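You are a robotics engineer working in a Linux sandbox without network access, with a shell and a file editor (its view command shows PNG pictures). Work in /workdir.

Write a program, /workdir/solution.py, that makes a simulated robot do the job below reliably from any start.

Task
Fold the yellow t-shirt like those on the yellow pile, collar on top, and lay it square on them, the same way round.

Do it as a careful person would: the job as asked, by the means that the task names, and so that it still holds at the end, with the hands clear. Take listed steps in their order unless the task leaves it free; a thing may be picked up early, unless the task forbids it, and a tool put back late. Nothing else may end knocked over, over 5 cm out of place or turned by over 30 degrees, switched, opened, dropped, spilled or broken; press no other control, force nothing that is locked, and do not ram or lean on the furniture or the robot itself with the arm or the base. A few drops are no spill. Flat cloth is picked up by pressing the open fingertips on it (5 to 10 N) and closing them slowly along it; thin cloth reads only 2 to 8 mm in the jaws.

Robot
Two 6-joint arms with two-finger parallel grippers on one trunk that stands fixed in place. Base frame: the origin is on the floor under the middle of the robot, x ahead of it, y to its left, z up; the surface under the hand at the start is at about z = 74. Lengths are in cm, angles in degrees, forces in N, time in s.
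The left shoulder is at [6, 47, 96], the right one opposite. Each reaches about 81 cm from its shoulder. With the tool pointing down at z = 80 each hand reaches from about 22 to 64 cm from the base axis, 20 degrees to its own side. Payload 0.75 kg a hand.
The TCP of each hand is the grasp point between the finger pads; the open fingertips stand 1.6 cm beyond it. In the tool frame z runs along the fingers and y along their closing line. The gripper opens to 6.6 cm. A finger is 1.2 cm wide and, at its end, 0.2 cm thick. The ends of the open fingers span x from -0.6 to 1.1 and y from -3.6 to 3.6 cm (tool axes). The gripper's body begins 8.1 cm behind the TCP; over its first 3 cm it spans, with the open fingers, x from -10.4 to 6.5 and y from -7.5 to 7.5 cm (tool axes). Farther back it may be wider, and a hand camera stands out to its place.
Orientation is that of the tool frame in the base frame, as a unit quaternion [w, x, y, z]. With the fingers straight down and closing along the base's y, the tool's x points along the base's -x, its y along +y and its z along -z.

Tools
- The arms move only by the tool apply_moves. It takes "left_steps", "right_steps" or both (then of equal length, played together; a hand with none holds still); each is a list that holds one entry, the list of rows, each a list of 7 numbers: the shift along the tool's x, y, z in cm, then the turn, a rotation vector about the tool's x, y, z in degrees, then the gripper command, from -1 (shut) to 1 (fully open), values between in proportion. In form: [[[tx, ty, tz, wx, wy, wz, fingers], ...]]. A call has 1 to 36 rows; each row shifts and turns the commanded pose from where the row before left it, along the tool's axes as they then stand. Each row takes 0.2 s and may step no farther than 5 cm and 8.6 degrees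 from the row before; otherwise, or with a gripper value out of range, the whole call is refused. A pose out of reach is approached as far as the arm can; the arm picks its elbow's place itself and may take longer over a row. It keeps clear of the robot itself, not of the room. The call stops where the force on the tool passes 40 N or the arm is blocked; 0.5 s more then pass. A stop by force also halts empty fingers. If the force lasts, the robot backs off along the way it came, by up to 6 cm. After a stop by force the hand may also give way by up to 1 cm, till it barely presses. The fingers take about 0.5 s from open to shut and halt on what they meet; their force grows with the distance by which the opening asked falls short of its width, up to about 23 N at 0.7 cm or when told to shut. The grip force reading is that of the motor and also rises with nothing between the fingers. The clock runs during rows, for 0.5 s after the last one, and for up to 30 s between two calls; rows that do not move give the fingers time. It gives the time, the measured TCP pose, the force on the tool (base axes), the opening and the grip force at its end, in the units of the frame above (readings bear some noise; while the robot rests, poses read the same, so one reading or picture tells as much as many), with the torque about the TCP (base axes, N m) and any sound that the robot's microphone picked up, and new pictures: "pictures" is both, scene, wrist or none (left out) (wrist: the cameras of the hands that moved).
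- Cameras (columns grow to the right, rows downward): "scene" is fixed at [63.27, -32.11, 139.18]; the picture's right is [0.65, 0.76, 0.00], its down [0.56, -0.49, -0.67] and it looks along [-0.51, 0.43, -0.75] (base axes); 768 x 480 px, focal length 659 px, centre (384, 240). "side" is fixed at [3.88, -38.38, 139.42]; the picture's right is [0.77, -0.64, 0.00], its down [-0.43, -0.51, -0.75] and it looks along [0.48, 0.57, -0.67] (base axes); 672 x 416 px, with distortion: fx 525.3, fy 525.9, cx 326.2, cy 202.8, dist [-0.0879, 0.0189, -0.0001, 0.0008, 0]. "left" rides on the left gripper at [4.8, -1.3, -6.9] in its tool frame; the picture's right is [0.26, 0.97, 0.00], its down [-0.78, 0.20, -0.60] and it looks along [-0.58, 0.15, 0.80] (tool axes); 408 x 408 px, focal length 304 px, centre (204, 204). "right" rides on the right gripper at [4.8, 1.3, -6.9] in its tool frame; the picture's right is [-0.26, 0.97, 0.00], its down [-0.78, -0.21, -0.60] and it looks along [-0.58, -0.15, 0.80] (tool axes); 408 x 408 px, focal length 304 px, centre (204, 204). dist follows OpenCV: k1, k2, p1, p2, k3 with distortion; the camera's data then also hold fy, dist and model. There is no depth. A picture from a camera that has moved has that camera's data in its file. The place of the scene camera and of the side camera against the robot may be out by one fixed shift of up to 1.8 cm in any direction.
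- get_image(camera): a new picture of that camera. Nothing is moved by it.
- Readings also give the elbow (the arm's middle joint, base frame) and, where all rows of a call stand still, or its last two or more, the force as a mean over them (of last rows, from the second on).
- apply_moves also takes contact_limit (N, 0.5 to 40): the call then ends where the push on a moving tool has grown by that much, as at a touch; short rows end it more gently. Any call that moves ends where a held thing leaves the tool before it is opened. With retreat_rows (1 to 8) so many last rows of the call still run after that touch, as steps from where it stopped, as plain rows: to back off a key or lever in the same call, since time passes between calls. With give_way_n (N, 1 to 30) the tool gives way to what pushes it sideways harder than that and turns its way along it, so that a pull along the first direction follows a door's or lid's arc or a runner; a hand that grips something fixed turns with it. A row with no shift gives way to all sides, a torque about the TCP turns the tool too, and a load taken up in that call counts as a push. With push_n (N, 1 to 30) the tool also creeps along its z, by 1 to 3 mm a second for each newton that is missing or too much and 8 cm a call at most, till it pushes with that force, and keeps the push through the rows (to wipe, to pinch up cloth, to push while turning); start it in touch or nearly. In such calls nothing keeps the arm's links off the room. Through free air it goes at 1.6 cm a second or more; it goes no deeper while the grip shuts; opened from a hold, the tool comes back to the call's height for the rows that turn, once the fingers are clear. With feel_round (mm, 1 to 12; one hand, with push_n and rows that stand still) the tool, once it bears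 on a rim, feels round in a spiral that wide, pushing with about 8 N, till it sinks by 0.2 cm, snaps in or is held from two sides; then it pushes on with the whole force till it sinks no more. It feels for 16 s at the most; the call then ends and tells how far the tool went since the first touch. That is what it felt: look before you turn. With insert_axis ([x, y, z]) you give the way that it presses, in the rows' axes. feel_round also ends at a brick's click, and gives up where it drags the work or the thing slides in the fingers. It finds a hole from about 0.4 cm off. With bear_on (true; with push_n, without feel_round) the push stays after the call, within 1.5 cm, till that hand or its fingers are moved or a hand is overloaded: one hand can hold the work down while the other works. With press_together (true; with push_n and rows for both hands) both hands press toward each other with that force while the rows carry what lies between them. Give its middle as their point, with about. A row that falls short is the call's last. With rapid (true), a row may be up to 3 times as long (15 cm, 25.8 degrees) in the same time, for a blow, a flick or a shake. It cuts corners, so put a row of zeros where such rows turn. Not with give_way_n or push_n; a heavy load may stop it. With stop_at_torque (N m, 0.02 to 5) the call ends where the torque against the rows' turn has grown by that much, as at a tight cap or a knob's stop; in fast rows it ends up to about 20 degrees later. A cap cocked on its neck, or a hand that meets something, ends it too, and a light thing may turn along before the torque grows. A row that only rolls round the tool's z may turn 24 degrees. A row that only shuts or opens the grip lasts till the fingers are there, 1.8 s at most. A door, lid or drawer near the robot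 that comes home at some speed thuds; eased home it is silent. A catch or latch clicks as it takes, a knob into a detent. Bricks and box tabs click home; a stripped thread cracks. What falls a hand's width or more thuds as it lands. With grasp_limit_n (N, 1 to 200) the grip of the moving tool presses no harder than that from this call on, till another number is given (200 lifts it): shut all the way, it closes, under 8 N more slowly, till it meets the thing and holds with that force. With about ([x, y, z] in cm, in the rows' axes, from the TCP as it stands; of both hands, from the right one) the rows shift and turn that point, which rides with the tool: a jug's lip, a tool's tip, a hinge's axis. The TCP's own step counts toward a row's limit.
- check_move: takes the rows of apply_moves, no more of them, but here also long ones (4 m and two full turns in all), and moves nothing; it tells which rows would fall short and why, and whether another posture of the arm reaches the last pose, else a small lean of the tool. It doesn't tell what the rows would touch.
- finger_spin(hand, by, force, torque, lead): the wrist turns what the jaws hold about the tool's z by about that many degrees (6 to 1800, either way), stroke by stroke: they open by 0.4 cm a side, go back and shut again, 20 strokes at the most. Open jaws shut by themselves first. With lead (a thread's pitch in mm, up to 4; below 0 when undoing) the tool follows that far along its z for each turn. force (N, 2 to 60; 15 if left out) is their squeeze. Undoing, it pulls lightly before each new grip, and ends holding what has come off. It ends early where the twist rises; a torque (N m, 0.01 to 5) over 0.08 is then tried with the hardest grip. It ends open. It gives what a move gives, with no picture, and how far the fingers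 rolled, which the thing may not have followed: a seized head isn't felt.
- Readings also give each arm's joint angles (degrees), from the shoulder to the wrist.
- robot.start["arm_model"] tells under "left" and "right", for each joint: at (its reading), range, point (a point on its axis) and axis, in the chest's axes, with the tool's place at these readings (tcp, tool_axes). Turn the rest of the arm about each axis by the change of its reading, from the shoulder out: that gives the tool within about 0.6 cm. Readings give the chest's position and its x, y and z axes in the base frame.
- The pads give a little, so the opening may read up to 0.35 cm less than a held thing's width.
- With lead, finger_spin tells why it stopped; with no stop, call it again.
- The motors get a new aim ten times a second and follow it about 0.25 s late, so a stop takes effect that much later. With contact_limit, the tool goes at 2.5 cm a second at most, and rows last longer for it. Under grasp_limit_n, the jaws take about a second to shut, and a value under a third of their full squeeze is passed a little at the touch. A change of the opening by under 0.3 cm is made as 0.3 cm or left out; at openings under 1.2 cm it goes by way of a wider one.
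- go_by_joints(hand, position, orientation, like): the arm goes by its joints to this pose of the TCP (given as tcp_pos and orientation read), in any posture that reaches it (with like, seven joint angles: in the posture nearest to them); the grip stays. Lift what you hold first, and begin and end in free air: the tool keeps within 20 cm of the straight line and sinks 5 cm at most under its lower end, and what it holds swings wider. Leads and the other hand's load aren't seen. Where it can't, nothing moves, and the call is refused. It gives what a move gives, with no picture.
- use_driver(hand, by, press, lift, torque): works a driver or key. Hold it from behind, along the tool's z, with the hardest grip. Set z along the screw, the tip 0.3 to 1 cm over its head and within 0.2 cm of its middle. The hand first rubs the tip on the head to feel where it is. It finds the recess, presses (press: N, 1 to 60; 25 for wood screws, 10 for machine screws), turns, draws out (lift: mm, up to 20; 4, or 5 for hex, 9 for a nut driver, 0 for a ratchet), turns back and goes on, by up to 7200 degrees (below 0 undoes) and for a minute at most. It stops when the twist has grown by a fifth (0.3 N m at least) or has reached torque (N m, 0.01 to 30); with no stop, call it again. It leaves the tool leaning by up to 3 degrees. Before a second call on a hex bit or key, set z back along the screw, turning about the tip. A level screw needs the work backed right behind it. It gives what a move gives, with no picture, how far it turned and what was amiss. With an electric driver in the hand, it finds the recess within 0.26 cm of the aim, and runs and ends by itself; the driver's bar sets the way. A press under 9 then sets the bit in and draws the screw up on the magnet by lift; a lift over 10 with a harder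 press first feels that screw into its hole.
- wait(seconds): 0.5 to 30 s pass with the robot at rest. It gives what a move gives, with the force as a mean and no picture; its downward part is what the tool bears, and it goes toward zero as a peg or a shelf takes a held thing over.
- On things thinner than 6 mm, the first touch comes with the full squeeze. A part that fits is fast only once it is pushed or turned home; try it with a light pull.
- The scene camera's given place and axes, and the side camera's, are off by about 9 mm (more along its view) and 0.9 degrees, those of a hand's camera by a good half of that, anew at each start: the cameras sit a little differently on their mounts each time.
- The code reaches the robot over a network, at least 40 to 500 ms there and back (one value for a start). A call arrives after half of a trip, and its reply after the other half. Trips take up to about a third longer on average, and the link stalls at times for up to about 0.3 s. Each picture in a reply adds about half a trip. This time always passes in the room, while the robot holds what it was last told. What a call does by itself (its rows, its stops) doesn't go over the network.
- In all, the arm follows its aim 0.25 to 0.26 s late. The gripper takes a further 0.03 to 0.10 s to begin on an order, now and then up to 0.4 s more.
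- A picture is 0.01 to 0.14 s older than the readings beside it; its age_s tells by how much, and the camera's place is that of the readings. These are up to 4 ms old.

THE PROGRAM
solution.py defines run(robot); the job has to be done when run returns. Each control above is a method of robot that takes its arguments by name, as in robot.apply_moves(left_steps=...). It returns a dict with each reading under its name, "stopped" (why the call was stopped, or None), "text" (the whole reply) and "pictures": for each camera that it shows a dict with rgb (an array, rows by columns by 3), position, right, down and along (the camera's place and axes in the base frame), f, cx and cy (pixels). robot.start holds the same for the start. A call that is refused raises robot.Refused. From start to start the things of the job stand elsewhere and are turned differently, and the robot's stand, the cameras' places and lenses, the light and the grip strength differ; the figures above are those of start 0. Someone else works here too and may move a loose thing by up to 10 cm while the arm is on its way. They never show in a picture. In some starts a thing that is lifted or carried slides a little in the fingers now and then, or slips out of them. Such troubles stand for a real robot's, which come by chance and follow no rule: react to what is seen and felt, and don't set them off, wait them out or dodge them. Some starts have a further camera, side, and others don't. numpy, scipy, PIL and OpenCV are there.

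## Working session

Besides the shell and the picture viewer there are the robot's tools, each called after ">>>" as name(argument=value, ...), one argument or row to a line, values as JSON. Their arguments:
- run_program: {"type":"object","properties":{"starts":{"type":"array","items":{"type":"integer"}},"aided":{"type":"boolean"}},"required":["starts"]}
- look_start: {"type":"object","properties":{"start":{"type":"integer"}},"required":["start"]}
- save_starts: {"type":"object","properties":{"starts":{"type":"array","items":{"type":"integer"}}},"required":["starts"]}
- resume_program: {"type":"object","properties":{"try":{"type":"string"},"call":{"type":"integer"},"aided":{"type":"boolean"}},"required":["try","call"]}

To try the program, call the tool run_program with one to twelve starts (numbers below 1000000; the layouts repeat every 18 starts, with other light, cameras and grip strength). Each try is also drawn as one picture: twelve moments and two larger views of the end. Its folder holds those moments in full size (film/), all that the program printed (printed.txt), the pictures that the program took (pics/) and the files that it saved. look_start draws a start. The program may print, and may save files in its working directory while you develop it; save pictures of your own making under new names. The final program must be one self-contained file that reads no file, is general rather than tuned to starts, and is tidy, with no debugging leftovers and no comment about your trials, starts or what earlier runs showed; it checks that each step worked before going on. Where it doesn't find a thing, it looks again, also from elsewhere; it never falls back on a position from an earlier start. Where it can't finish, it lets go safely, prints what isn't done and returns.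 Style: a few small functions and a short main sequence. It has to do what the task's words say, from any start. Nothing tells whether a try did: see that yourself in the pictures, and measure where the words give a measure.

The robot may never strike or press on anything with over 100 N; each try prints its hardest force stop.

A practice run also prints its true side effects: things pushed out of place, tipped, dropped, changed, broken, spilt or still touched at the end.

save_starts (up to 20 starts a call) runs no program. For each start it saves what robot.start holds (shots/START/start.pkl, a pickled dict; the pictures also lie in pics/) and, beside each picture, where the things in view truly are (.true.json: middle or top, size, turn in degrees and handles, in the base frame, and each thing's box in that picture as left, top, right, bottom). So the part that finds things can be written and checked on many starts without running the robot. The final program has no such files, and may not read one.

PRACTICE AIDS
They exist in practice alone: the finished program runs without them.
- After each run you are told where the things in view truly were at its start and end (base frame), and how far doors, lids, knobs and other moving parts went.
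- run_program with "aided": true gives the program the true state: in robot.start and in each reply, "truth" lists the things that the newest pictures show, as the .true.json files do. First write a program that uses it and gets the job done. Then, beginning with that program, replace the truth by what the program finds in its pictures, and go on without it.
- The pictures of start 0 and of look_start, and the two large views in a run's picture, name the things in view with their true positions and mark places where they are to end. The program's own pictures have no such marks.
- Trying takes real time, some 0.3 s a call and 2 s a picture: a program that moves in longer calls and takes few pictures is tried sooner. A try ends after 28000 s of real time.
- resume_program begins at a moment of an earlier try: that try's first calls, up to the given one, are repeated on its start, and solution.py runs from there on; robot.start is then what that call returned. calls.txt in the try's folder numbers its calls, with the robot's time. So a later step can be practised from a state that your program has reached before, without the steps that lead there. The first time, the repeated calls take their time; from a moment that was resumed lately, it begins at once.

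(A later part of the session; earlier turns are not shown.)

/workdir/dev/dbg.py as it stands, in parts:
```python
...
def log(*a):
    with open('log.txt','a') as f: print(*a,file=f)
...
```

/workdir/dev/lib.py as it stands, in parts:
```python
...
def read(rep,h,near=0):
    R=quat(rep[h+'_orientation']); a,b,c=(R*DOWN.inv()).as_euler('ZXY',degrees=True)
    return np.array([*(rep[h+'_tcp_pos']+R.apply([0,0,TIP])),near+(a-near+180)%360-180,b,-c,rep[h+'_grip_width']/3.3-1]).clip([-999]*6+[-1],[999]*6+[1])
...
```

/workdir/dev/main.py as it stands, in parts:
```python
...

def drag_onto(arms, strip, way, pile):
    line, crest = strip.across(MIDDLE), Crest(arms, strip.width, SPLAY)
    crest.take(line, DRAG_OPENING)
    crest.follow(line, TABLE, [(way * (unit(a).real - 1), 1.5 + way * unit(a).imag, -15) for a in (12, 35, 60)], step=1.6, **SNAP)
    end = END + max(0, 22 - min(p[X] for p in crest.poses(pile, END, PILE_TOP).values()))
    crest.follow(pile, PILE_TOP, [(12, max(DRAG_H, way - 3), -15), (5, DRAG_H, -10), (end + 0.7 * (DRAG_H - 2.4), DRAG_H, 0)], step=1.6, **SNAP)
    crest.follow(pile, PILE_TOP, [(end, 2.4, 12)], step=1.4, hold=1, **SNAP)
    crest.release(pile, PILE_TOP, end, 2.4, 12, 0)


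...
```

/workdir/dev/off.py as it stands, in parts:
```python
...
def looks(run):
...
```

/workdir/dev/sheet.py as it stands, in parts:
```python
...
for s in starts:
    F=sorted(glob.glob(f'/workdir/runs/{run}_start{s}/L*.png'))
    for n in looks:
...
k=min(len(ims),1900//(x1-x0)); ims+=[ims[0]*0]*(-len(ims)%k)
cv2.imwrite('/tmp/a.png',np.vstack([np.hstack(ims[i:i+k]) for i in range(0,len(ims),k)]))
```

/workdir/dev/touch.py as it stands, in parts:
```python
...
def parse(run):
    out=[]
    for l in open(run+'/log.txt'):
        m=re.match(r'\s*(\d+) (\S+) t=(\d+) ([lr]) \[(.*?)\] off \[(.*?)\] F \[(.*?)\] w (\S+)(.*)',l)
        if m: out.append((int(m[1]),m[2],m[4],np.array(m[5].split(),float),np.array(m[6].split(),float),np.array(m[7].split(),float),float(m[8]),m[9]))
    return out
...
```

>>> run_program(
  starts=[1,2,4,5,7,8,9,11,12,13,15,16],
  aided=true,
)

```text
start 1: the program ran to its end; ended at 373 s after 129 calls; force stops 0; side effects: none; picture: runs/019_start1/film.png
truly, at the start (base frame, cm): yellow t-shirt middle [41.7, 2.0, 74.2], its own corners (two of the hem, then the upper outer ends) [[65.7, -13.5, 74.2], [63.9, 19.8, 74.2], [28.9, 26.6, 74.3], [31.5, -23.8, 74.3]], the middle of its top edge [21.4, 0.9, 74.2], 100% lying open; letter cube middle [26.1, 37.8, 75.6], turned -86.0 degrees; round bead middle [30.5, 40.2, 75.7], turned -74.0 degrees; folded yellow t-shirt middle [42.4, -41.2, 77.1], turned -121.0 degrees; beadable pen middle [40.8, 45.0, 83.0], turned -90.0 degrees; folded yellow t-shirt middle [41.7, -41.4, 75.0], turned -124.0 degrees; letter cube middle [26.1, 42.6, 75.6], turned -90.0 degrees; end ball middle [30.5, 45.0, 75.7], turned -90.0 degrees; pin board middle [28.3, 45.0, 74.7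], turned -90.0 degrees; letter cube middle [26.1, 47.4, 75.6], turned -94.0 degrees; round bead middle [30.5, 49.8, 75.7], turned -82.0 degrees; letter cube middle [26.1, 52.2, 75.6], turned -98.0 degrees
truly, at the end (base frame, cm): yellow t-shirt middle [40.4, -41.2, 79.4], its own corners (two of the hem, then the upper outer ends) [[50.2, -42.6, 78.9], [40.9, -48.4, 80.0], [45.0, -40.3, 79.2], [44.1, -47.0, 80.2]], the middle of its top edge [47.0, -48.7, 78.9], 29% lying open; folded yellow t-shirt middle [40.8, -41.5, 77.1], turned -126.0 degrees; letter cube middle [26.1, 37.8, 75.6], turned -86.0 degrees; round bead middle [30.5, 40.2, 75.7], turned -74.0 degrees; beadable pen middle [40.8, 45.0, 83.0], turned -90.0 degrees; folded yellow t-shirt middle [41.6, -40.6, 75.0], turned -124.0 degrees

start 2: the program ran to its end; ended at 269 s after 104 calls; force stops 0; side effects: none; picture: runs/019_start2/film.png
truly, at the start (base frame, cm): yellow t-shirt middle [41.7, 2.0, 74.2], its own corners (two of the hem, then the upper outer ends) [[65.7, -13.4, 74.2], [63.9, 19.8, 74.2], [28.9, 26.6, 74.3], [31.5, -23.8, 74.3]], the middle of its top edge [21.4, 0.9, 74.2], 100% lying open; letter cube middle [26.1, 37.8, 75.6], turned -86.0 degrees; round bead middle [30.5, 40.2, 75.7], turned -74.0 degrees; beadable pen middle [40.8, 45.0, 83.0], turned -90.0 degrees; folded yellow t-shirt middle [34.1, -44.0, 77.1], turned -75.0 degrees; letter cube middle [26.1, 42.6, 75.6], turned -90.0 degrees; end ball middle [30.5, 45.0, 75.7], turned -90.0 degrees; folded yellow t-shirt middle [34.3, -44.3, 75.0], turned -77.0 degrees; pin board middle [28.3, 45.0, 74.7], turned -90.0 degrees; letter cube middle [26.1, 47.4, 75.6], turned -94.0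 degrees; round bead middle [30.5, 49.8, 75.7], turned -82.0 degrees
truly, at the end (base frame, cm): yellow t-shirt middle [32.4, -46.3, 79.3], its own corners (two of the hem, then the upper outer ends) [[39.2, -36.7, 79.0], [39.8, -55.3, 79.5], [36.9, -43.1, 79.5], [37.3, -46.5, 79.8]], the middle of its top edge [43.6, -43.4, 78.3], 33% lying open; folded yellow t-shirt middle [32.8, -46.4, 77.1], turned -86.0 degrees; folded yellow t-shirt middle [32.9, -44.1, 75.0], turned -81.0 degrees; letter cube middle [26.1, 37.8, 75.6], turned -86.0 degrees; round bead middle [30.5, 40.2, 75.7], turned -74.0 degrees; beadable pen middle [40.8, 45.0, 83.0], turned -90.0 degrees; letter cube middle [26.1, 42.6, 75.6], turned -90.0 degrees

start 4: the program ran to its end; ended at 384 s after 147 calls; force stops 0; side effects: none; picture: runs/019_start4/film.png
truly, at the start (base frame, cm): yellow t-shirt middle [46.7, -8.0, 74.2], its own corners (two of the hem, then the upper outer ends) [[70.7, -23.4, 74.2], [68.9, 9.8, 74.2], [33.9, 16.6, 74.3], [36.5, -33.8, 74.3]], the middle of its top edge [26.4, -9.1, 74.2], 100% lying open; letter cube middle [31.1, 27.8, 75.6], turned -86.0 degrees; round bead middle [35.5, 30.2, 75.7], turned -74.0 degrees; letter cube middle [31.1, 32.6, 75.6], turned -90.0 degrees; folded yellow t-shirt middle [57.6, -51.8, 77.1], turned -117.0 degrees; folded yellow t-shirt middle [56.9, -52.0, 75.0], turned -119.0 degrees; end ball middle [35.5, 35.0, 75.7], turned -90.0 degrees
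truly, at the end (base frame, cm): yellow t-shirt middle [56.4, -52.6, 79.2], its own corners (two of the hem, then the upper outer ends) [[68.6, -52.1, 79.1], [58.8, -60.7, 79.0], [60.7, -54.4, 79.6], [63.2, -54.0, 79.2]], the middle of its top edge [64.9, -59.2, 78.4], 31% lying open; letter cube middle [31.1, 27.8, 75.6], turned -86.0 degrees; letter cube middle [31.1, 32.6, 75.6], turned -90.0 degrees; round bead middle [35.5, 30.2, 75.7], turned -74.0 degrees; beadable pen middle [45.8, 35.0, 83.0], turned -90.0 degrees; end ball middle [35.5, 35.0, 75.7], turned -90.0 degrees; letter cube middle [31.1, 37.4, 75.6], turned -94.0 degrees; pin board middle [33.3, 35.0, 74.7], turned -90.0 degrees; round bead middle [35.5, 39.8, 75.7], turned -82.0 degrees
A push was cut short: right hand out of reach, approached as far as the arm can: row 1 (row 1: joint 2 at its end (1 is at the shoulder); short by 0.2 cm and 1.0 degrees)

start 5: the program ran to its end; ended at 379 s after 122 calls; force stops 0; side effects: none; picture: runs/019_start5/film.png
truly, at the start (base frame, cm): yellow t-shirt middle [41.7, 2.0, 74.2], its own corners (two of the hem, then the upper outer ends) [[65.7, -13.5, 74.2], [63.9, 19.8, 74.2], [28.9, 26.6, 74.3], [31.5, -23.8, 74.3]], the middle of its top edge [21.4, 0.9, 74.2], 100% lying open; letter cube middle [26.1, 37.8, 75.6], turned -86.0 degrees; round bead middle [30.5, 40.2, 75.7], turned -74.0 degrees; beadable pen middle [40.8, 45.0, 83.0], turned -90.0 degrees; letter cube middle [26.1, 42.6, 75.6], turned -90.0 degrees; end ball middle [30.5, 45.0, 75.7], turned -90.0 degrees; pin board middle [28.3, 45.0, 74.7], turned -90.0 degrees; letter cube middle [26.1, 47.4, 75.6], turned -94.0 degrees; round bead middle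 [30.5, 49.8, 75.7], turned -82.0 degrees; folded yellow t-shirt middle [38.7, -43.3, 77.1], turned -117.0 degrees; letter cube middle [26.1, 52.2, 75.6], turned -98.0 degrees; folded yellow t-shirt middle [38.1, -43.5, 75.0], turned -120.0 degrees
truly, at the end (base frame, cm): yellow t-shirt middle [35.4, -44.0, 79.0], its own corners (two of the hem, then the upper outer ends) [[48.0, -41.4, 79.6], [39.6, -53.6, 79.2], [40.7, -44.0, 79.1], [41.1, -47.8, 79.2]], the middle of its top edge [44.7, -50.3, 78.3], 32% lying open; folded yellow t-shirt middle [37.1, -42.3, 77.1], turned -121.0 degrees; letter cube middle [26.1, 37.8, 75.6], turned -86.0 degrees; folded yellow t-shirt middle [37.9, -42.0, 75.0], turned -119.0 degrees; round bead middle [30.5, 40.2, 75.7], turned -74.0 degrees; beadable pen middle [40.8, 45.0, 83.0], turned -90.0 degrees; letter cube middle [26.1, 42.6, 75.6], turned -90.0 degrees

start 7: the program ran to its end; ended at 437 s after 165 calls; force stops 0; side effects: none; picture: runs/019_start7/film.png
truly, at the start (base frame, cm): yellow t-shirt middle [41.7, 2.0, 74.2], its own corners (two of the hem, then the upper outer ends) [[65.7, -13.5, 74.2], [63.9, 19.8, 74.2], [28.9, 26.6, 74.3], [31.5, -23.8, 74.3]], the middle of its top edge [21.4, 0.9, 74.2], 100% lying open; beadable pen middle [40.8, 45.0, 83.0], turned -90.0 degrees; end ball middle [30.5, 45.0, 75.7], turned -90.0 degrees; pin board middle [28.3, 45.0, 74.7], turned -90.0 degrees; round bead middle [30.5, 49.8, 75.7], turned -82.0 degrees; leaflet middle [74.2, 41.5, 87.3], turned -90.0 degrees; letter cube middle [26.1, 52.2, 75.6], turned -98.0 degrees
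truly, at the end (base frame, cm): yellow t-shirt middle [44.4, -51.6, 77.9], its own corners (two of the hem, then the upper outer ends) [[47.5, -33.3, 74.2], [52.7, -56.1, 76.7], [50.8, -54.9, 79.1], [47.9, -50.3, 80.1]], the middle of its top edge [55.8, -55.6, 78.1], 33% lying open; folded yellow t-shirt middle [44.7, -45.9, 77.1], turned -87.0 degrees; letter cube middle [26.1, 37.8, 75.6], turned -86.0 degrees; round bead middle [30.5, 40.2, 75.7], turned -74.0 degrees; folded yellow t-shirt middle [45.0, -45.2, 75.0], turned -86.0 degrees; beadable pen middle [40.8, 45.0, 83.0], turned -90.0 degrees

start 8: the program ran to its end; ended at 94 s after 31 calls; force stops 0; side effects: club tee is still touched; picture: runs/019_start8/film.png
truly, at the start (base frame, cm): yellow t-shirt middle [41.7, 2.0, 74.2], its own corners (two of the hem, then the upper outer ends) [[65.7, -13.5, 74.2], [63.9, 19.8, 74.2], [28.9, 26.6, 74.3], [31.5, -23.8, 74.3]], the middle of its top edge [21.4, 0.9, 74.2], 100% lying open; letter cube middle [26.1, 37.8, 75.6], turned -86.0 degrees; round bead middle [30.5, 40.2, 75.7], turned -74.0 degrees; letter cube middle [26.1, 42.6, 75.6], turned -90.0 degrees
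truly, at the end (base frame, cm): yellow t-shirt middle [48.3, 1.3, 74.9], its own corners (two of the hem, then the upper outer ends) [[24.9, 5.3, 74.1], [26.9, -2.9, 74.2], [57.9, 2.9, 74.4], [60.0, -2.8, 74.1]], the middle of its top edge [65.0, 4.6, 76.5], 43% lying open; letter cube middle [26.1, 37.8, 75.6], turned -86.0 degrees; round bead middle [30.5, 40.2, 75.7], turned -74.0 degrees; letter cube middle [26.1, 42.6, 75.6], turned -90.0 degrees; end ball middle [30.5, 45.0, 75.7], turned -90.0 degrees; pin board middle [28.3, 45.0, 74.7], turned -90.0 degrees; beadable pen middle [40.8, 45.0, 83.0], turned -90.0 degrees; letter cube middle [26.1, 47.4, 75.6], turned -94.0 degrees; leaflet middle [74.2, 41.5, 87.3], turned -90.0 degrees

start 9: the program ran to its end; ended at 227 s after 83 calls; force stops 0; side effects: club pile was pushed out of place; club tee is still touched; picture: runs/019_start9/film.png
truly, at the start (base frame, cm): yellow t-shirt middle [41.7, 2.0, 74.2], its own corners (two of the hem, then the upper outer ends) [[65.7, -13.5, 74.2], [63.9, 19.8, 74.2], [28.9, 26.6, 74.3], [31.5, -23.8, 74.3]], the middle of its top edge [21.4, 0.9, 74.2], 100% lying open; letter cube middle [26.1, 37.8, 75.6], turned -86.0 degrees; round bead middle [30.5, 40.2, 75.7], turned -74.0 degrees; beadable pen middle [40.8, 45.0, 83.0], turned -90.0 degrees; letter cube middle [26.1, 42.6, 75.6], turned -90.0 degrees; end ball middle [30.5, 45.0, 75.7], turned -90.0 degrees; folded yellow t-shirt middle [44.9, -42.2, 77.1], turned -114.0 degrees; pin board middle [28.3, 45.0, 74.7], turned -90.0 degrees; folded yellow t-shirt middle [44.3, -42.4, 75.0], turned -117.0 degrees; letter cube middle [26.1, 47.4, 75.6], turned -94.0 degrees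; round bead middle [30.5, 49.8, 75.7], turned -82.0 degrees; letter cube middle [26.1, 52.2, 75.6], turned -98.0 degrees
truly, at the end (base frame, cm): yellow t-shirt middle [58.1, 4.6, 75.1], its own corners (two of the hem, then the upper outer ends) [[49.1, 12.4, 74.2], [48.3, 2.9, 74.1], [67.2, 1.7, 74.5], [64.5, -2.5, 74.1]], the middle of its top edge [74.0, -1.1, 74.2], 38% lying open; folded yellow t-shirt middle [33.9, -0.2, 75.0], turned -93.0 degrees; folded yellow t-shirt middle [32.6, 0.7, 77.1], turned -93.0 degrees; leaflet middle [74.2, 41.5, 87.3], turned -90.0 degrees; beadable pen middle [40.8, 45.0, 83.0], turned -90.0 degrees; round bead middle [30.5, 40.2, 75.7], turned -74.0 degrees; letter cube middle [26.1, 37.8, 75.6], turned -86.0 degrees; end ball middle [30.5, 45.0, 75.7], turned -90.0 degrees; letter cube middle [26.1, 42.6, 75.6], turned -90.0 degrees; pin board middle [28.3, 45.0, 74.7], turned -90.0 degrees

start 11: the program ran to its end; ended at 302 s after 115 calls; force stops 1, the hardest at 42 N; side effects: club pile was pushed out of place; picture: runs/019_start11/film.png
truly, at the start (base frame, cm): yellow t-shirt middle [46.7, -8.0, 74.2], its own corners (two of the hem, then the upper outer ends) [[70.7, -23.4, 74.2], [68.9, 9.8, 74.2], [33.9, 16.6, 74.3], [36.5, -33.8, 74.3]], the middle of its top edge [26.4, -9.1, 74.2], 100% lying open; letter cube middle [31.1, 27.8, 75.6], turned -86.0 degrees; round bead middle [35.5, 30.2, 75.7], turned -74.0 degrees; folded yellow t-shirt middle [58.3, -47.7, 77.1], turned -89.0 degrees; letter cube middle [31.1, 32.6, 75.6], turned -90.0 degrees; beadable pen middle [45.8, 35.0, 83.0], turned -90.0 degrees; folded yellow t-shirt middle [58.2, -48.5, 75.0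], turned -91.0 degrees; end ball middle [35.5, 35.0, 75.7], turned -90.0 degrees; pin board middle [33.3, 35.0, 74.7], turned -90.0 degrees; letter cube middle [31.1, 37.4, 75.6], turned -94.0 degrees; round bead middle [35.5, 39.8, 75.7], turned -82.0 degrees; letter cube middle [31.1, 42.2, 75.6], turned -98.0 degrees
truly, at the end (base frame, cm): yellow t-shirt middle [58.5, 1.5, 75.1], its own corners (two of the hem, then the upper outer ends) [[53.0, 6.6, 74.5], [47.6, -5.5, 74.6], [67.6, 4.2, 74.5], [65.4, -5.0, 74.1]], the middle of its top edge [75.7, -0.3, 74.2], 39% lying open; letter cube middle [31.1, 27.8, 75.6], turned -86.0 degrees; round bead middle [35.5, 30.2, 75.7], turned -74.0 degrees; letter cube middle [31.1, 32.6, 75.6], turned -90.0 degrees; beadable pen middle [45.8, 35.0, 83.0], turned -90.0 degrees; end ball middle [35.5, 35.0, 75.7], turned -90.0 degrees; letter cube middle [31.1, 37.4, 75.6], turned -94.0 degrees; pin board middle [33.3, 35.0, 74.7], turned -90.0 degrees; round bead middle [35.5, 39.8, 75.7], turned -82.0 degrees; letter cube middle [31.1, 42.2, 75.6], turned -98.0 degrees
A push was cut short: right hand out of reach, approached as far as the arm can: row 2 (row 2: joint 2 at its end (1 is at the shoulder); short by 0.6 cm and 4.0 degrees)
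A push was cut short: stopped in row 4 (right hand): the force on the tool passed its limit at 42 N (the readings are from after the stop); the commanded pose is now the measured one

start 12: the program ran to its end; ended at 226 s after 85 calls; force stops 0; side effects: club pile was pushed out of place; club tee is still touched; picture: runs/019_start12/film.png
truly, at the start (base frame, cm): yellow t-shirt middle [41.7, 2.0, 74.2], its own corners (two of the hem, then the upper outer ends) [[65.7, -13.5, 74.2], [63.9, 19.8, 74.2], [28.9, 26.6, 74.3], [31.5, -23.8, 74.3]], the middle of its top edge [21.4, 0.9, 74.2], 100% lying open; letter cube middle [26.1, 37.8, 75.6], turned -86.0 degrees; round bead middle [30.5, 40.2, 75.7], turned -74.0 degrees; beadable pen middle [40.8, 45.0, 83.0], turned -90.0 degrees; letter cube middle [26.1, 42.6, 75.6], turned -90.0 degrees; folded yellow t-shirt middle [41.6, -41.2, 77.1], turned -82.0 degrees; pin board middle [28.3, 45.0, 74.7], turned -90.0 degrees; folded yellow t-shirt middle [41.8, -41.4, 75.0], turned -84.0 degrees; round bead middle [30.5, 49.8, 75.7], turned -82.0 degrees
truly, at the end (base frame, cm): yellow t-shirt middle [58.4, 0.9, 75.2], its own corners (two of the hem, then the upper outer ends) [[49.2, 5.5, 74.5], [47.3, -5.0, 74.6], [67.0, 6.3, 74.5], [66.6, 2.4, 75.0]], the middle of its top edge [76.3, -0.4, 74.2], 42% lying open; folded yellow t-shirt middle [30.9, -0.1, 77.1], turned -88.0 degrees; folded yellow t-shirt middle [31.5, -0.6, 75.0], turned -88.0 degrees; leaflet middle [74.2, 41.5, 87.3], turned -90.0 degrees; beadable pen middle [40.8, 45.0, 83.0], turned -90.0 degrees; round bead middle [30.5, 40.2, 75.7], turned -74.0 degrees; letter cube middle [26.1, 37.8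, 75.6], turned -86.0 degrees; letter cube middle [26.1, 42.6, 75.6], turned -90.0 degrees

start 13: the program ran to its end; ended at 279 s after 101 calls; force stops 0; side effects: none; picture: runs/019_start13/film.png
truly, at the start (base frame, cm): yellow t-shirt middle [41.7, 2.0, 74.2], its own corners (two of the hem, then the upper outer ends) [[65.7, -13.5, 74.2], [63.9, 19.8, 74.2], [28.9, 26.6, 74.3], [31.5, -23.8, 74.3]], the middle of its top edge [21.4, 0.9, 74.2], 100% lying open; folded yellow t-shirt middle [35.8, -37.7, 77.1], turned -58.0 degrees; folded yellow t-shirt middle [36.1, -38.9, 75.0], turned -61.0 degrees; letter cube middle [26.1, 37.8, 75.6], turned -86.0 degrees; round bead middle [30.5, 40.2, 75.7], turned -74.0 degrees; letter cube middle [26.1, 42.6, 75.6], turned -90.0 degrees
truly, at the end (base frame, cm): yellow t-shirt middle [35.2, -39.4, 79.3], its own corners (two of the hem, then the upper outer ends) [[39.8, -28.7, 79.2], [42.8, -42.9, 80.2], [39.3, -35.4, 79.1], [40.7, -37.0, 78.7]], the middle of its top edge [46.1, -36.9, 78.9], 32% lying open; folded yellow t-shirt middle [34.1, -38.8, 77.1], turned -62.0 degrees; folded yellow t-shirt middle [33.9, -38.4, 75.0], turned -62.0 degrees; letter cube middle [26.1, 37.8, 75.6], turned -86.0 degrees; round bead middle [30.5, 40.2, 75.7], turned -74.0 degrees; beadable pen middle [40.8, 45.0, 83.0], turned -90.0 degrees; letter cube middle [26.1, 42.6, 75.6], turned -90.0 degrees

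start 15: the program ran to its end; ended at 356 s after 122 calls; force stops 0; side effects: none; picture: runs/019_start15/film.png
truly, at the start (base frame, cm): yellow t-shirt middle [41.7, 2.0, 74.2], its own corners (two of the hem, then the upper outer ends) [[65.7, -13.4, 74.2], [63.9, 19.8, 74.2], [28.9, 26.6, 74.3], [31.5, -23.8, 74.3]], the middle of its top edge [21.4, 0.9, 74.2], 100% lying open; letter cube middle [26.1, 37.8, 75.6], turned -86.0 degrees; round bead middle [30.5, 40.2, 75.7], turned -74.0 degrees; letter cube middle [26.1, 42.6, 75.6], turned -90.0 degrees; end ball middle [30.5, 45.0, 75.7], turned -90.0 degrees; pin board middle [28.3, 45.0, 74.7], turned -90.0 degrees; letter cube middle [26.1, 47.4, 75.6], turned -94.0 degrees
truly, at the end (base frame, cm): yellow t-shirt middle [50.6, -43.9, 79.4], its own corners (two of the hem, then the upper outer ends) [[56.5, -43.6, 79.1], [55.0, -56.1, 78.1], [57.4, -42.0, 80.5], [54.4, -46.3, 78.6]], the middle of its top edge [61.4, -48.7, 77.5], 31% lying open; letter cube middle [26.1, 37.8, 75.6], turned -86.0 degrees; round bead middle [30.5, 40.2, 75.7], turned -74.0 degrees

start 16: the program ran to its end; ended at 334 s after 117 calls; force stops 0; side effects: none; picture: runs/019_start16/film.png
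truly, at the start (base frame, cm): yellow t-shirt middle [41.7, -3.0, 74.2], its own corners (two of the hem, then the upper outer ends) [[65.7, -18.5, 74.2], [63.9, 14.8, 74.2], [28.9, 21.6, 74.3], [31.5, -28.8, 74.3]], the middle of its top edge [21.4, -4.1, 74.2], 100% lying open; letter cube middle [26.1, 32.8, 75.6], turned -86.0 degrees; round bead middle [30.5, 35.2, 75.7], turned -74.0 degrees; beadable pen middle [40.8, 40.0, 83.0], turned -90.0 degrees; letter cube middle [26.1, 37.6, 75.6], turned -90.0 degrees; end ball middle [30.5, 40.0, 75.7], turned -90.0 degrees; pin board middle [28.3, 40.0, 74.7], turned -90.0 degrees; letter cube middle [26.1, 42.4, 75.6], turned -94.0 degrees; round bead middle [30.5, 44.8, 75.7], turned -82.0 degrees; letter cube middle [26.1, 47.2, 75.6], turned -98.0 degrees; folded yellow t-shirt middle [39.0, -47.8, 77.1], turned -103.0 degrees
truly, at the end (base frame, cm): yellow t-shirt middle [36.8, -47.1, 79.5], its own corners (two of the hem, then the upper outer ends) [[48.5, -42.2, 78.5], [39.9, -52.4, 80.2], [42.2, -46.6, 79.8], [41.0, -49.4, 80.6]], the middle of its top edge [45.5, -53.6, 76.9], 31% lying open; folded yellow t-shirt middle [35.8, -45.6, 77.1], turned -117.0 degrees; letter cube middle [26.1, 32.8, 75.6], turned -86.0 degrees; beadable pen middle [40.8, 40.0, 83.0], turned -90.0 degrees; round bead middle [30.5, 35.2, 75.7], turned -74.0 degrees; folded yellow t-shirt middle [38.8, -45.8, 75.0], turned -110.0 degrees; letter cube middle [26.1, 37.6, 75.6], turned -90.0 degrees; end ball middle [30.5, 40.0, 75.7], turned -90.0 degrees
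```

```bash
cd /workdir; cat > dev/pick.py <<'E'
# pick.py run starts tag[,tag] : ortho looks chosen by stage. tags: spin f1 f2 turn shove tuck dock laid end
import sys,glob,re,cv2,numpy as np
run,starts,tags=sys.argv[1],sys.argv[2].split(','),sys.argv[3].split(','); W=int(sys.argv[4]) if len(sys.argv)>4 else 1900
BOX=dict(spin=(18,73,-26,28),f1=(28,74,-24,28),f2=(30,58,-24,27),turn=(20,74,-16,16),shove=(30,82,-14,14),tuck=(38,82,-14,14),dock=(18,82,-15,15),laid=(16,48,-16,16))
ims=[]
for s in starts:
    d=f'/workdir/runs/{run}_start{s}'; L=open(d+'/log.txt').read().split('\n'); looks=[]; laid=None
    for l in L:
        m=re.match(r'LOOK (\d+) call \d+ (\S+)',l)
        if m: looks.append((int(m[1]),m[2]))
        if 'drag_onto' in l and laid is None: laid=len(looks)
    cl=[n for n,t in looks if 'cloth' in t]
    for t in tags:
        try:
            n={'dock':lambda:looks[laid-1][0],'laid':lambda:looks[laid][0],'end':lambda:looks[-1][0]}.get(t,lambda:cl[['spin','f1','f2','turn','shove','tuck'].index(t)])()
        except Exception: continue
        im=cv2.imread(f'{d}/L{n:02d}.png')
        if t=='end':
            p=complex(re.findall(r'PILE \D*([\d.]+[+-][\d.]+j)',' '.join(L))[-1]); b=(p.real-17,p.real+17,p.imag-17,p.imag+17)
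        else: b=BOX[t]
        o=cv2.warpAffine(im,np.array([[1,0,-(34-b[3])*5],[0,1,-(86-b[1])*5]],float),(int((b[3]-b[2])*5),int((b[1]-b[0])*5)))
        if t in('laid','end'): o=cv2.resize(o,None,fx=1.4,fy=1.4,interpolation=cv2.INTER_CUBIC)
        cv2.putText(o,f'{s} {t}',(2,12),0,.45,(0,0,200),1); ims.append(o)
H=max(i.shape[0] for i in ims); rows=[[]]
for i in ims:
    if sum(j.shape[1] for j in rows[-1])+i.shape[1]>W: rows.append([])
    rows[-1].append(np.pad(i,((0,H-i.shape[0]),(0,0),(0,0))))
rows=[np.hstack(r) for r in rows]; w=max(r.shape[1] for r in rows)
cv2.imwrite('/tmp/a.png',np.vstack([np.pad(r,((0,0),(0,w-r.shape[1]),(0,0))) for r in rows]))
E
python3 dev/pick.py 019 1,2,4,5,7,13,15,16,9,11,12 turn,shove,tuck,dock,laid 1700; for s in 8 9 11 12; do grep -A9 CRASH runs/019_start$s/log.txt | grep -E 'Trouble|Error' | tail -1 | cut -c1-260; done
```

```text
<run_path>.Trouble: left hand out of reach, approached as far as the arm can: row 24 (row 24: the arm can't take that pose from this posture; short by 0.3 cm and 2.0 degrees)
<run_path>.Trouble: left hand out of reach, approached as far as the arm can: row 6 (row 6: joint 2 at its end (1 is at the shoulder); short by 0.0 cm and 0.0 degrees)
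<run_path>.Trouble: the pile does not get to its place
    raise Trouble(trouble)
```

View /tmp/a.png

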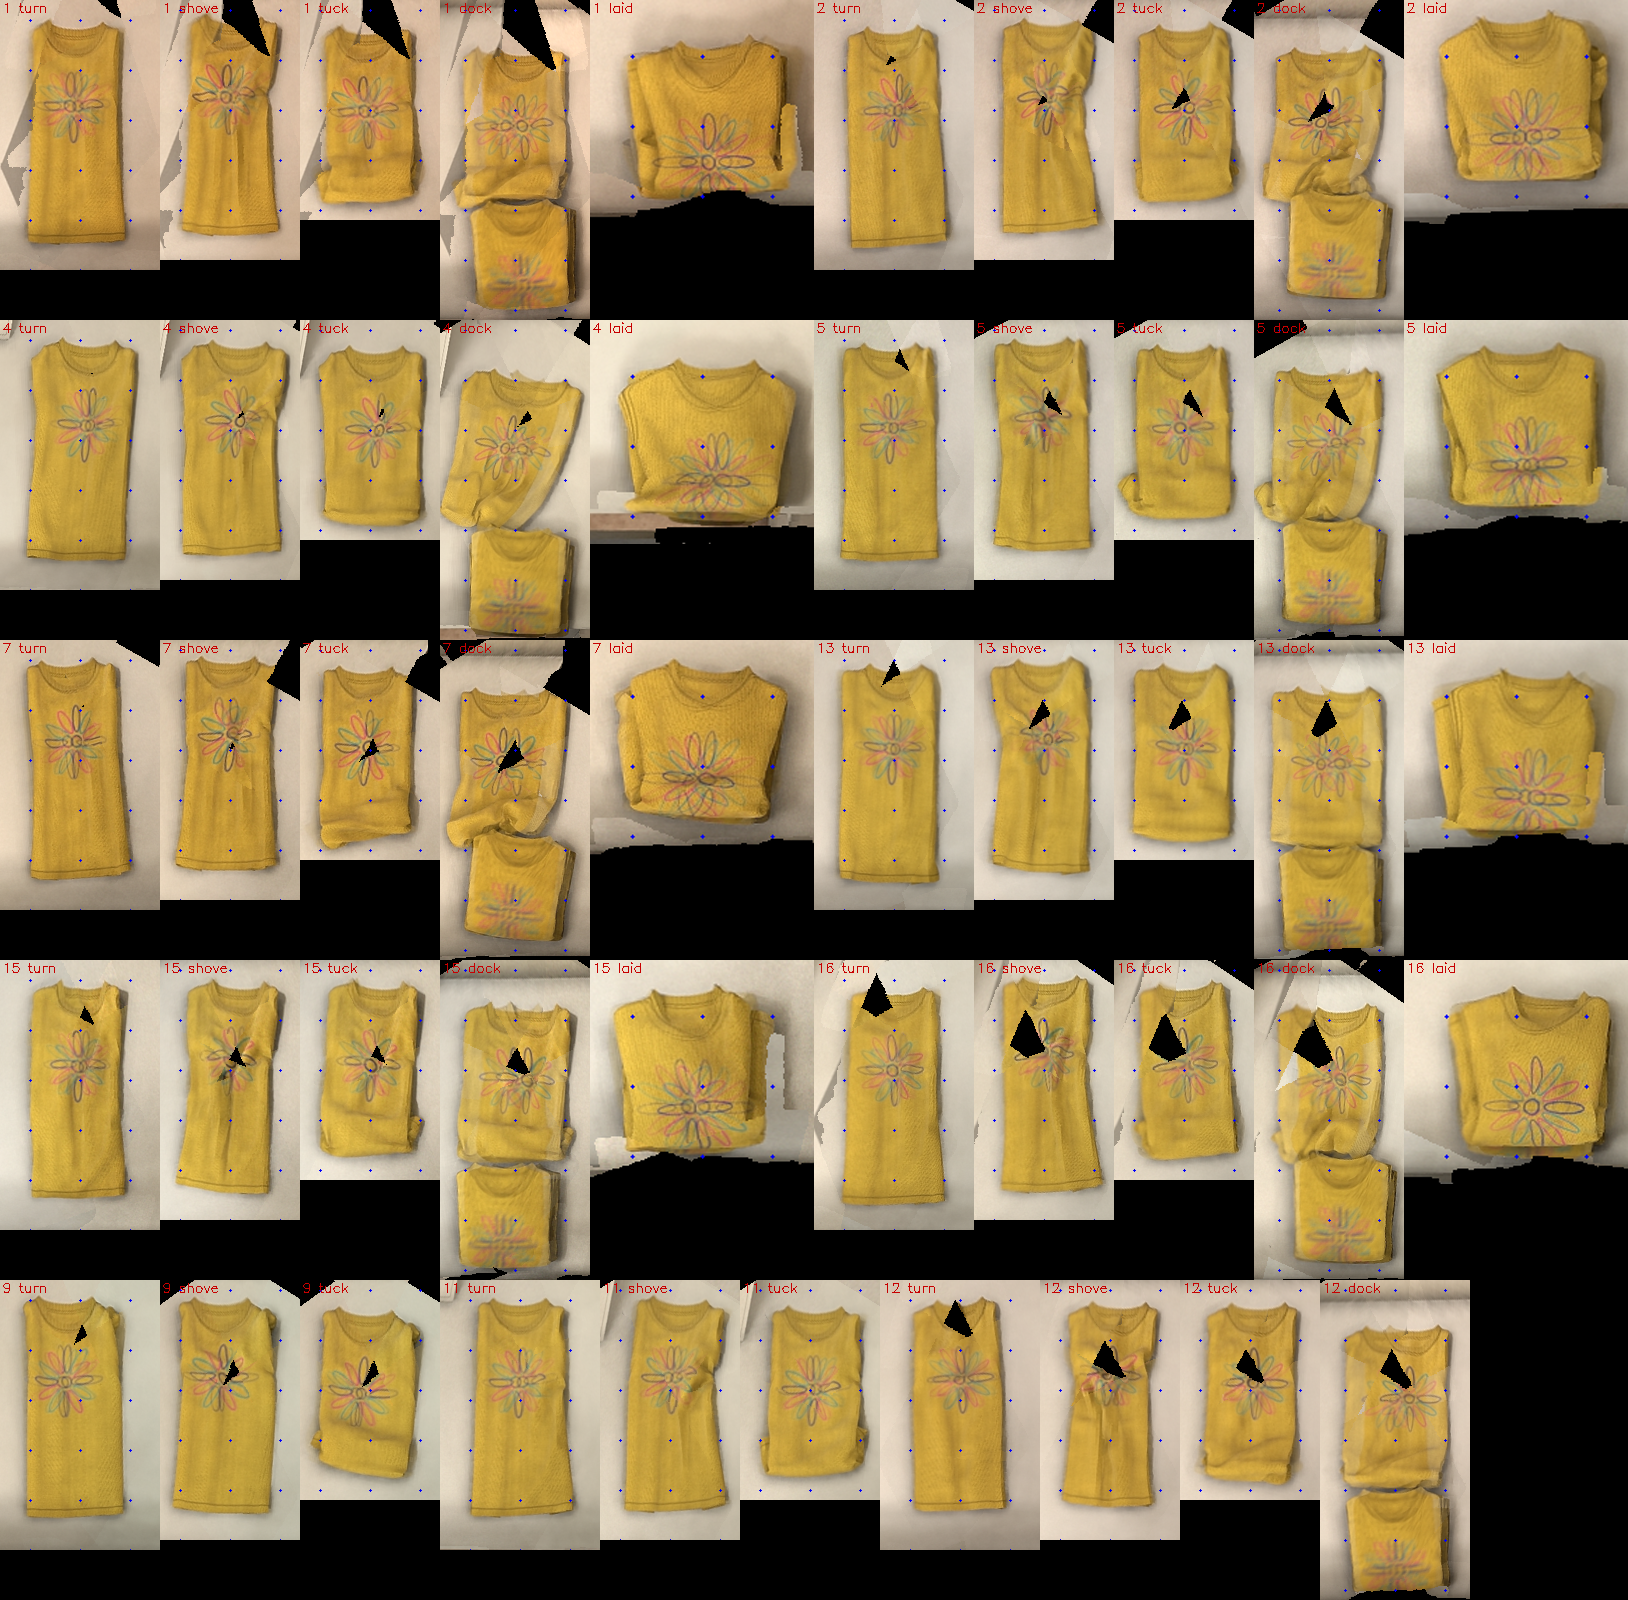

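```bash
cd /workdir && cat > dev/pushes.py <<'E'
import sys,re,numpy as np
for s in sys.argv[2].split(','):
    L=open(f'/workdir/runs/{sys.argv[1]}_start{s}/log.txt').read().split('\n'); o=[]
    for i,l in enumerate(L):
        if l.startswith('PUSH'):
            w=l.split(); tr=''; pl=''
            for k in L[i+1:]:
                if k.startswith('PUSH'): break
                if k.startswith('LOOK') and not tr: tr=' '.join(f'{float(a):.1f},{float(b):.1f},{float(c)+90:.0f}'+('T' if float(z)>76 else 'B') for a,b,z,c in re.findall(r'\(\[([\d.-]+), ([\d.-]+), ([\d.]+)\], ([\d.-]+)\)',k))
                if k.startswith('PILE') and not pl: pl=' '.join(k.split()[-2:])
            o.append(f'  {w[1]} {w[2]} {w[3]} >{w[5]} {w[6]} ch {w[8]} | {tr} | seen {pl}'.replace('j',''))
    print(s); print('\n'.join(o))
E
python3 dev/pushes.py 019 1,2,4,7,11,13,16; python3 - <<'E'
import cv2,numpy as np
ims=[]
for s in (1,2,4,5,7,13,15,16):
    im=cv2.imread(f'/workdir/runs/019_start{s}/film.png'); print(im.shape,end='')
    import glob; f=sorted(glob.glob(f'/workdir/runs/019_start{s}/pics/*_right.png'))[-1]; o=cv2.imread(f); cv2.putText(o,str(s),(2,14),0,.5,(0,0,255)); ims.append(o)
cv2.imwrite('/tmp/a.png',np.vstack([np.hstack(ims[:4]),np.hstack(ims[4:])]))
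E
```

```text
1
  r 42.4-42.0 -31 >30.1-37.7 -8 ch 13.0-0.0 | 30.3,-35.1,-21T 30.7,-35.9,-25B | seen 30.7-36.5 -19.2
  r 30.7-36.5 -19 >31.6-18.5 13 ch 18.0-0.0 | 30.7,-19.0,18T 31.9,-19.2,14B | seen 30.5-19.9 15.6
  r 30.5-19.9 16 >31.7-0.6 1 ch 18.9-4.0 | 31.1,-1.2,2T | seen 31.2-1.6 2.1
  l 31.2-1.6 2 >32.5-13.6 10 ch 12.0+0.0 | 32.0,-13.7,6T 33.1,-12.0,6B | seen 32.0-14.7 7.1
  r 32.0-14.7 7 >35.2-29.9 16 ch 15.5+0.0 | 35.2,-30.9,14T | seen 35.8-31.5 14.3
  r 35.8-31.5 14 >35.5-44.5 -17 ch 13.0+0.0 | 35.9,-45.1,-10T 37.3,-44.7,-10B | seen 36.2-46.8 -7.8
  r 36.2-46.8 -8 >40.3-29.3 -19 ch 18.0-0.0 | 39.8,-30.3,-19T | seen 40.6-29.8 -20.2
  r 40.6-29.8 -20 >47.3-32.7 -25 ch 7.3-0.1 | 47.1,-33.0,-22T | seen 48.0-32.4 -22.8
  r 48.0-32.4 -23 >42.4-42.0 -31 ch 11.1-0.7 | 40.8,-41.5,-36T 41.6,-40.6,-34B | seen 41.4-42.2 -37.2
2
  r 33.6-44.4 17 >31.7-34.0 4 ch 10.5-0.0 | 33.0,-34.0,0T 32.8,-34.9,0B | seen 32.2-34.4 -0.0
  r 32.2-34.4 -0 >31.7-0.4 0 ch 33.9+0.5 | 34.3,-1.2,-5T | seen 33.5-1.6 -1.3
  l 33.5-1.6 -1 >33.2-13.6 -1 ch 12.0+0.0 | 33.6,-12.9,-10T 33.9,-12.4,-6B | seen 33.3-14.1 -3.7
  r 33.3-14.1 -4 >32.3-29.6 -4 ch 15.5+0.0 | 31.3,-31.1,-16T 31.7,-30.2,-11B | seen 31.4-31.9 -5.0
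  r 31.4-31.9 -5 >33.6-44.4 17 ch 12.6+0.9 | 32.8,-46.4,4T 32.9,-44.1,9B | seen 33.1-46.2 15.8
4
  r 56.9-51.8 -26 >55.1-57.0 -12 ch 5.5+0.0 |  | seen 57.3-54.1 -14.0
  r 57.3-54.1 -14 >54.2-33.8 31 ch 20.5-0.0 |  | seen 53.6-34.5 37.6
  r 53.6-34.5 38 >38.4-17.4 43 ch 22.9+0.4 | 38.2,-17.1,47T 38.1,-18.5,45B | seen 48.7-5.3 28.9
  r 48.7-5.3 29 >39.7+0.0 10 ch 8.0+6.7 | 38.2,-17.1,47T 38.1,-18.5,45B | seen 38.7-17.0 47.3
  r 38.7-17.0 47 >31.7-0.7 0 ch 17.8-0.2 | 30.3,-0.3,-3T | seen 29.3-0.7 -2.0
  l 29.3-0.7 -2 >30.7-12.6 16 ch 12.0+0.0 | 31.8,-12.8,14T 31.1,-11.8,14B | seen 32.4-13.9 18.4
  r 32.4-13.9 18 >42.3-34.7 32 ch 23.0+0.0 | 42.6,-34.6,29T | seen 42.7-35.4 32.6
  r 42.7-35.4 33 >46.8-48.8 -7 ch 14.0+1.1 | 46.4,-48.9,-12T | seen 46.2-48.4 -9.5
  r 46.2-48.4 -9 >56.9-51.8 -26 ch 11.2+0.0 |  | seen 56.9-51.2 -12.7
  r 56.9-51.2 -13 >56.1-54.1 -18 ch 3.0+0.0 |  | seen 56.6-53.7 -16.3
  r 56.6-53.7 -16 >56.9-51.8 -26 ch 1.9+0.4 |  | seen 57.2-51.5 -21.4
7
  r 45.6-44.5 19 >38.2-28.1 30 ch 18.0-0.0 | 38.9,-28.1,23T | seen 38.6-28.1 23.2
  r 38.6-28.1 23 >34.5-18.4 23 ch 10.5-0.0 | 35.7,-18.5,17T 36.0,-19.2,17B | seen 35.7-18.4 17.5
  r 35.7-18.4 17 >34.6-15.6 25 ch 3.0-0.0 | 35.2,-15.7,19T 35.5,-16.4,20B | seen 35.4-15.5 20.1
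  r 35.4-15.5 20 >31.7+1.4 -1 ch 17.3+0.8 | 33.1,-0.4,-9T | seen 33.3-0.3 -6.3
  l 33.3-0.3 -6 >33.8-12.3 11 ch 12.0+0.0 | 33.5,-12.7,5T 33.9,-11.4,6B | seen 33.9-12.2 8.1
  r 33.9-12.2 8 >38.5-26.9 27 ch 15.5+0.0 | 36.4,-29.9,12T 36.5,-28.4,12B | seen 36.8-29.3 22.2
  r 36.8-29.3 22 >45.6-44.5 19 ch 17.4+2.9 | 43.7,-46.9,3T 43.8,-45.5,3B | seen 44.5-42.3 -11.3
  r 44.5-42.3 -11 >45.4-34.4 -2 ch 8.0-0.0 | 45.3,-32.9,3T | seen 45.9-33.6 2.8
  r 45.9-33.6 3 >45.6-44.5 19 ch 10.7-2.3 | 42.7,-46.2,3T 42.8,-45.4,5B | seen 42.7-45.7 7.5
  r 42.7-45.7 7 >41.8-29.5 10 ch 16.1-1.5 | 41.5,-28.9,4T | seen 42.0-30.4 7.5
  r 42.0-30.4 7 >45.6-44.5 19 ch 14.5+0.3 | 43.4,-46.6,2T 43.8,-45.8,4B | seen 43.5-44.0 -2.4
  r 43.5-44.0 -2 >43.3-34.3 6 ch 9.8-0.2 | 43.2,-33.1,6T | seen 43.4-35.5 14.0
  r 43.4-35.5 14 >45.6-44.5 19 ch 9.2-0.4 | 44.7,-45.9,3T 45.0,-45.2,4B | seen 45.2-43.7 -11.9
11
  r 58.6-48.1 -0 >50.8-29.2 45 ch 20.5-0.0 |  | seen 50.3-30.3 38.8
  r 50.3-30.3 39 >42.9-22.9 51 ch 10.5-0.0 | 43.3,-23.7,49T | seen 44.5-25.3 -40.4
  r 44.5-25.3 -40 >37.2-41.7 -8 ch 18.0+0.0 | 35.0,-42.3,80T 39.3,-40.6,67B | seen 36.7-42.2 -11.9
  r 36.7-42.2 -12 >34.9-18.1 21 ch 24.2-0.1 | 33.3,-15.7,110T 37.3,-14.3,98B | seen 48.5-5.3 24.9
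  r 48.5-5.3 25 >49.8-35.7 -20 ch 30.5+0.0 |  | seen 47.8-6.6 34.1
  r 47.8-6.6 34 >46.1-4.1 34 ch 3.0-0.0 | 33.3,-15.7,110T 37.3,-14.3,98B | seen 35.6-15.3 22.9
  r 35.6-15.3 23 >31.7-0.4 -1 ch 15.4+0.9 | 33.1,-17.1,111T 37.1,-15.7,98B | seen 35.2-16.6 21.8
  r 35.2-16.6 22 >31.7-0.4 -1 ch 16.7+0.4 |  | seen 33.9+0.1 -0.0
13
  r 35.7-38.0 32 >31.3-25.8 8 ch 13.0-0.0 | 31.5,-25.5,9T 31.6,-25.7,8B | seen 31.4-25.6 8.7
  r 31.4-25.6 9 >31.7+0.4 0 ch 25.8-2.3 | 30.6,0.0,0T | seen 30.7-0.1 1.8
  l 30.7-0.1 2 >31.1-12.0 3 ch 12.0+0.0 | 30.6,-11.1,-3T 30.9,-10.7,-1B | seen 31.8-12.2 -0.0
  r 31.8-12.2 -0 >33.0-27.7 9 ch 15.5+0.0 | 31.6,-27.7,4T | seen 33.9-28.1 8.4
  r 33.9-28.1 8 >35.7-38.0 32 ch 9.9-1.6 | 34.1,-38.8,28T 33.9,-38.4,28B | seen 35.5-38.9 26.6
16
  r 38.8-46.5 -14 >37.3-26.1 23 ch 20.5-0.0 | 37.8,-26.0,22T 38.0,-26.9,20B | seen 37.4-26.4 23.0
  r 37.4-26.4 23 >31.7-1.8 2 ch 25.3+0.3 | 33.1,-2.4,-1T | seen 32.4-2.9 -0.0
  l 32.4-2.9 -0 >32.8-14.9 3 ch 12.0+0.0 | 30.7,-14.0,-7T 32.6,-13.5,-3B | seen 31.4-14.4 -5.7
  r 31.4-14.4 -6 >34.6-32.1 27 ch 18.0+0.0 | 34.2,-32.5,21T 35.6,-31.3,25B | seen 35.0-32.2 21.0
  r 35.0-32.2 21 >38.8-46.5 -14 ch 14.5+3.0 | 34.9,-45.2,-27T 36.8,-45.0,-22B | seen 35.9-45.1 -18.0
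  r 35.9-45.1 -18 >41.4-31.2 -5 ch 14.7-2.7 | 38.8,-30.1,-9T 41.0,-32.7,-7B | seen 39.7-30.1 -8.7
  r 39.7-30.1 -9 >38.8-46.5 -14 ch 16.2+2.4 | 35.8,-45.6,-27T 38.8,-45.8,-20B | seen 36.6-45.3 -17.9
(1000, 1280, 3)(1000, 1280, 3)(1000, 1280, 3)(1000, 1280, 3)(1000, 1280, 3)(1000, 1280, 3)(1000, 1280, 3)(1000, 1280, 3)
```

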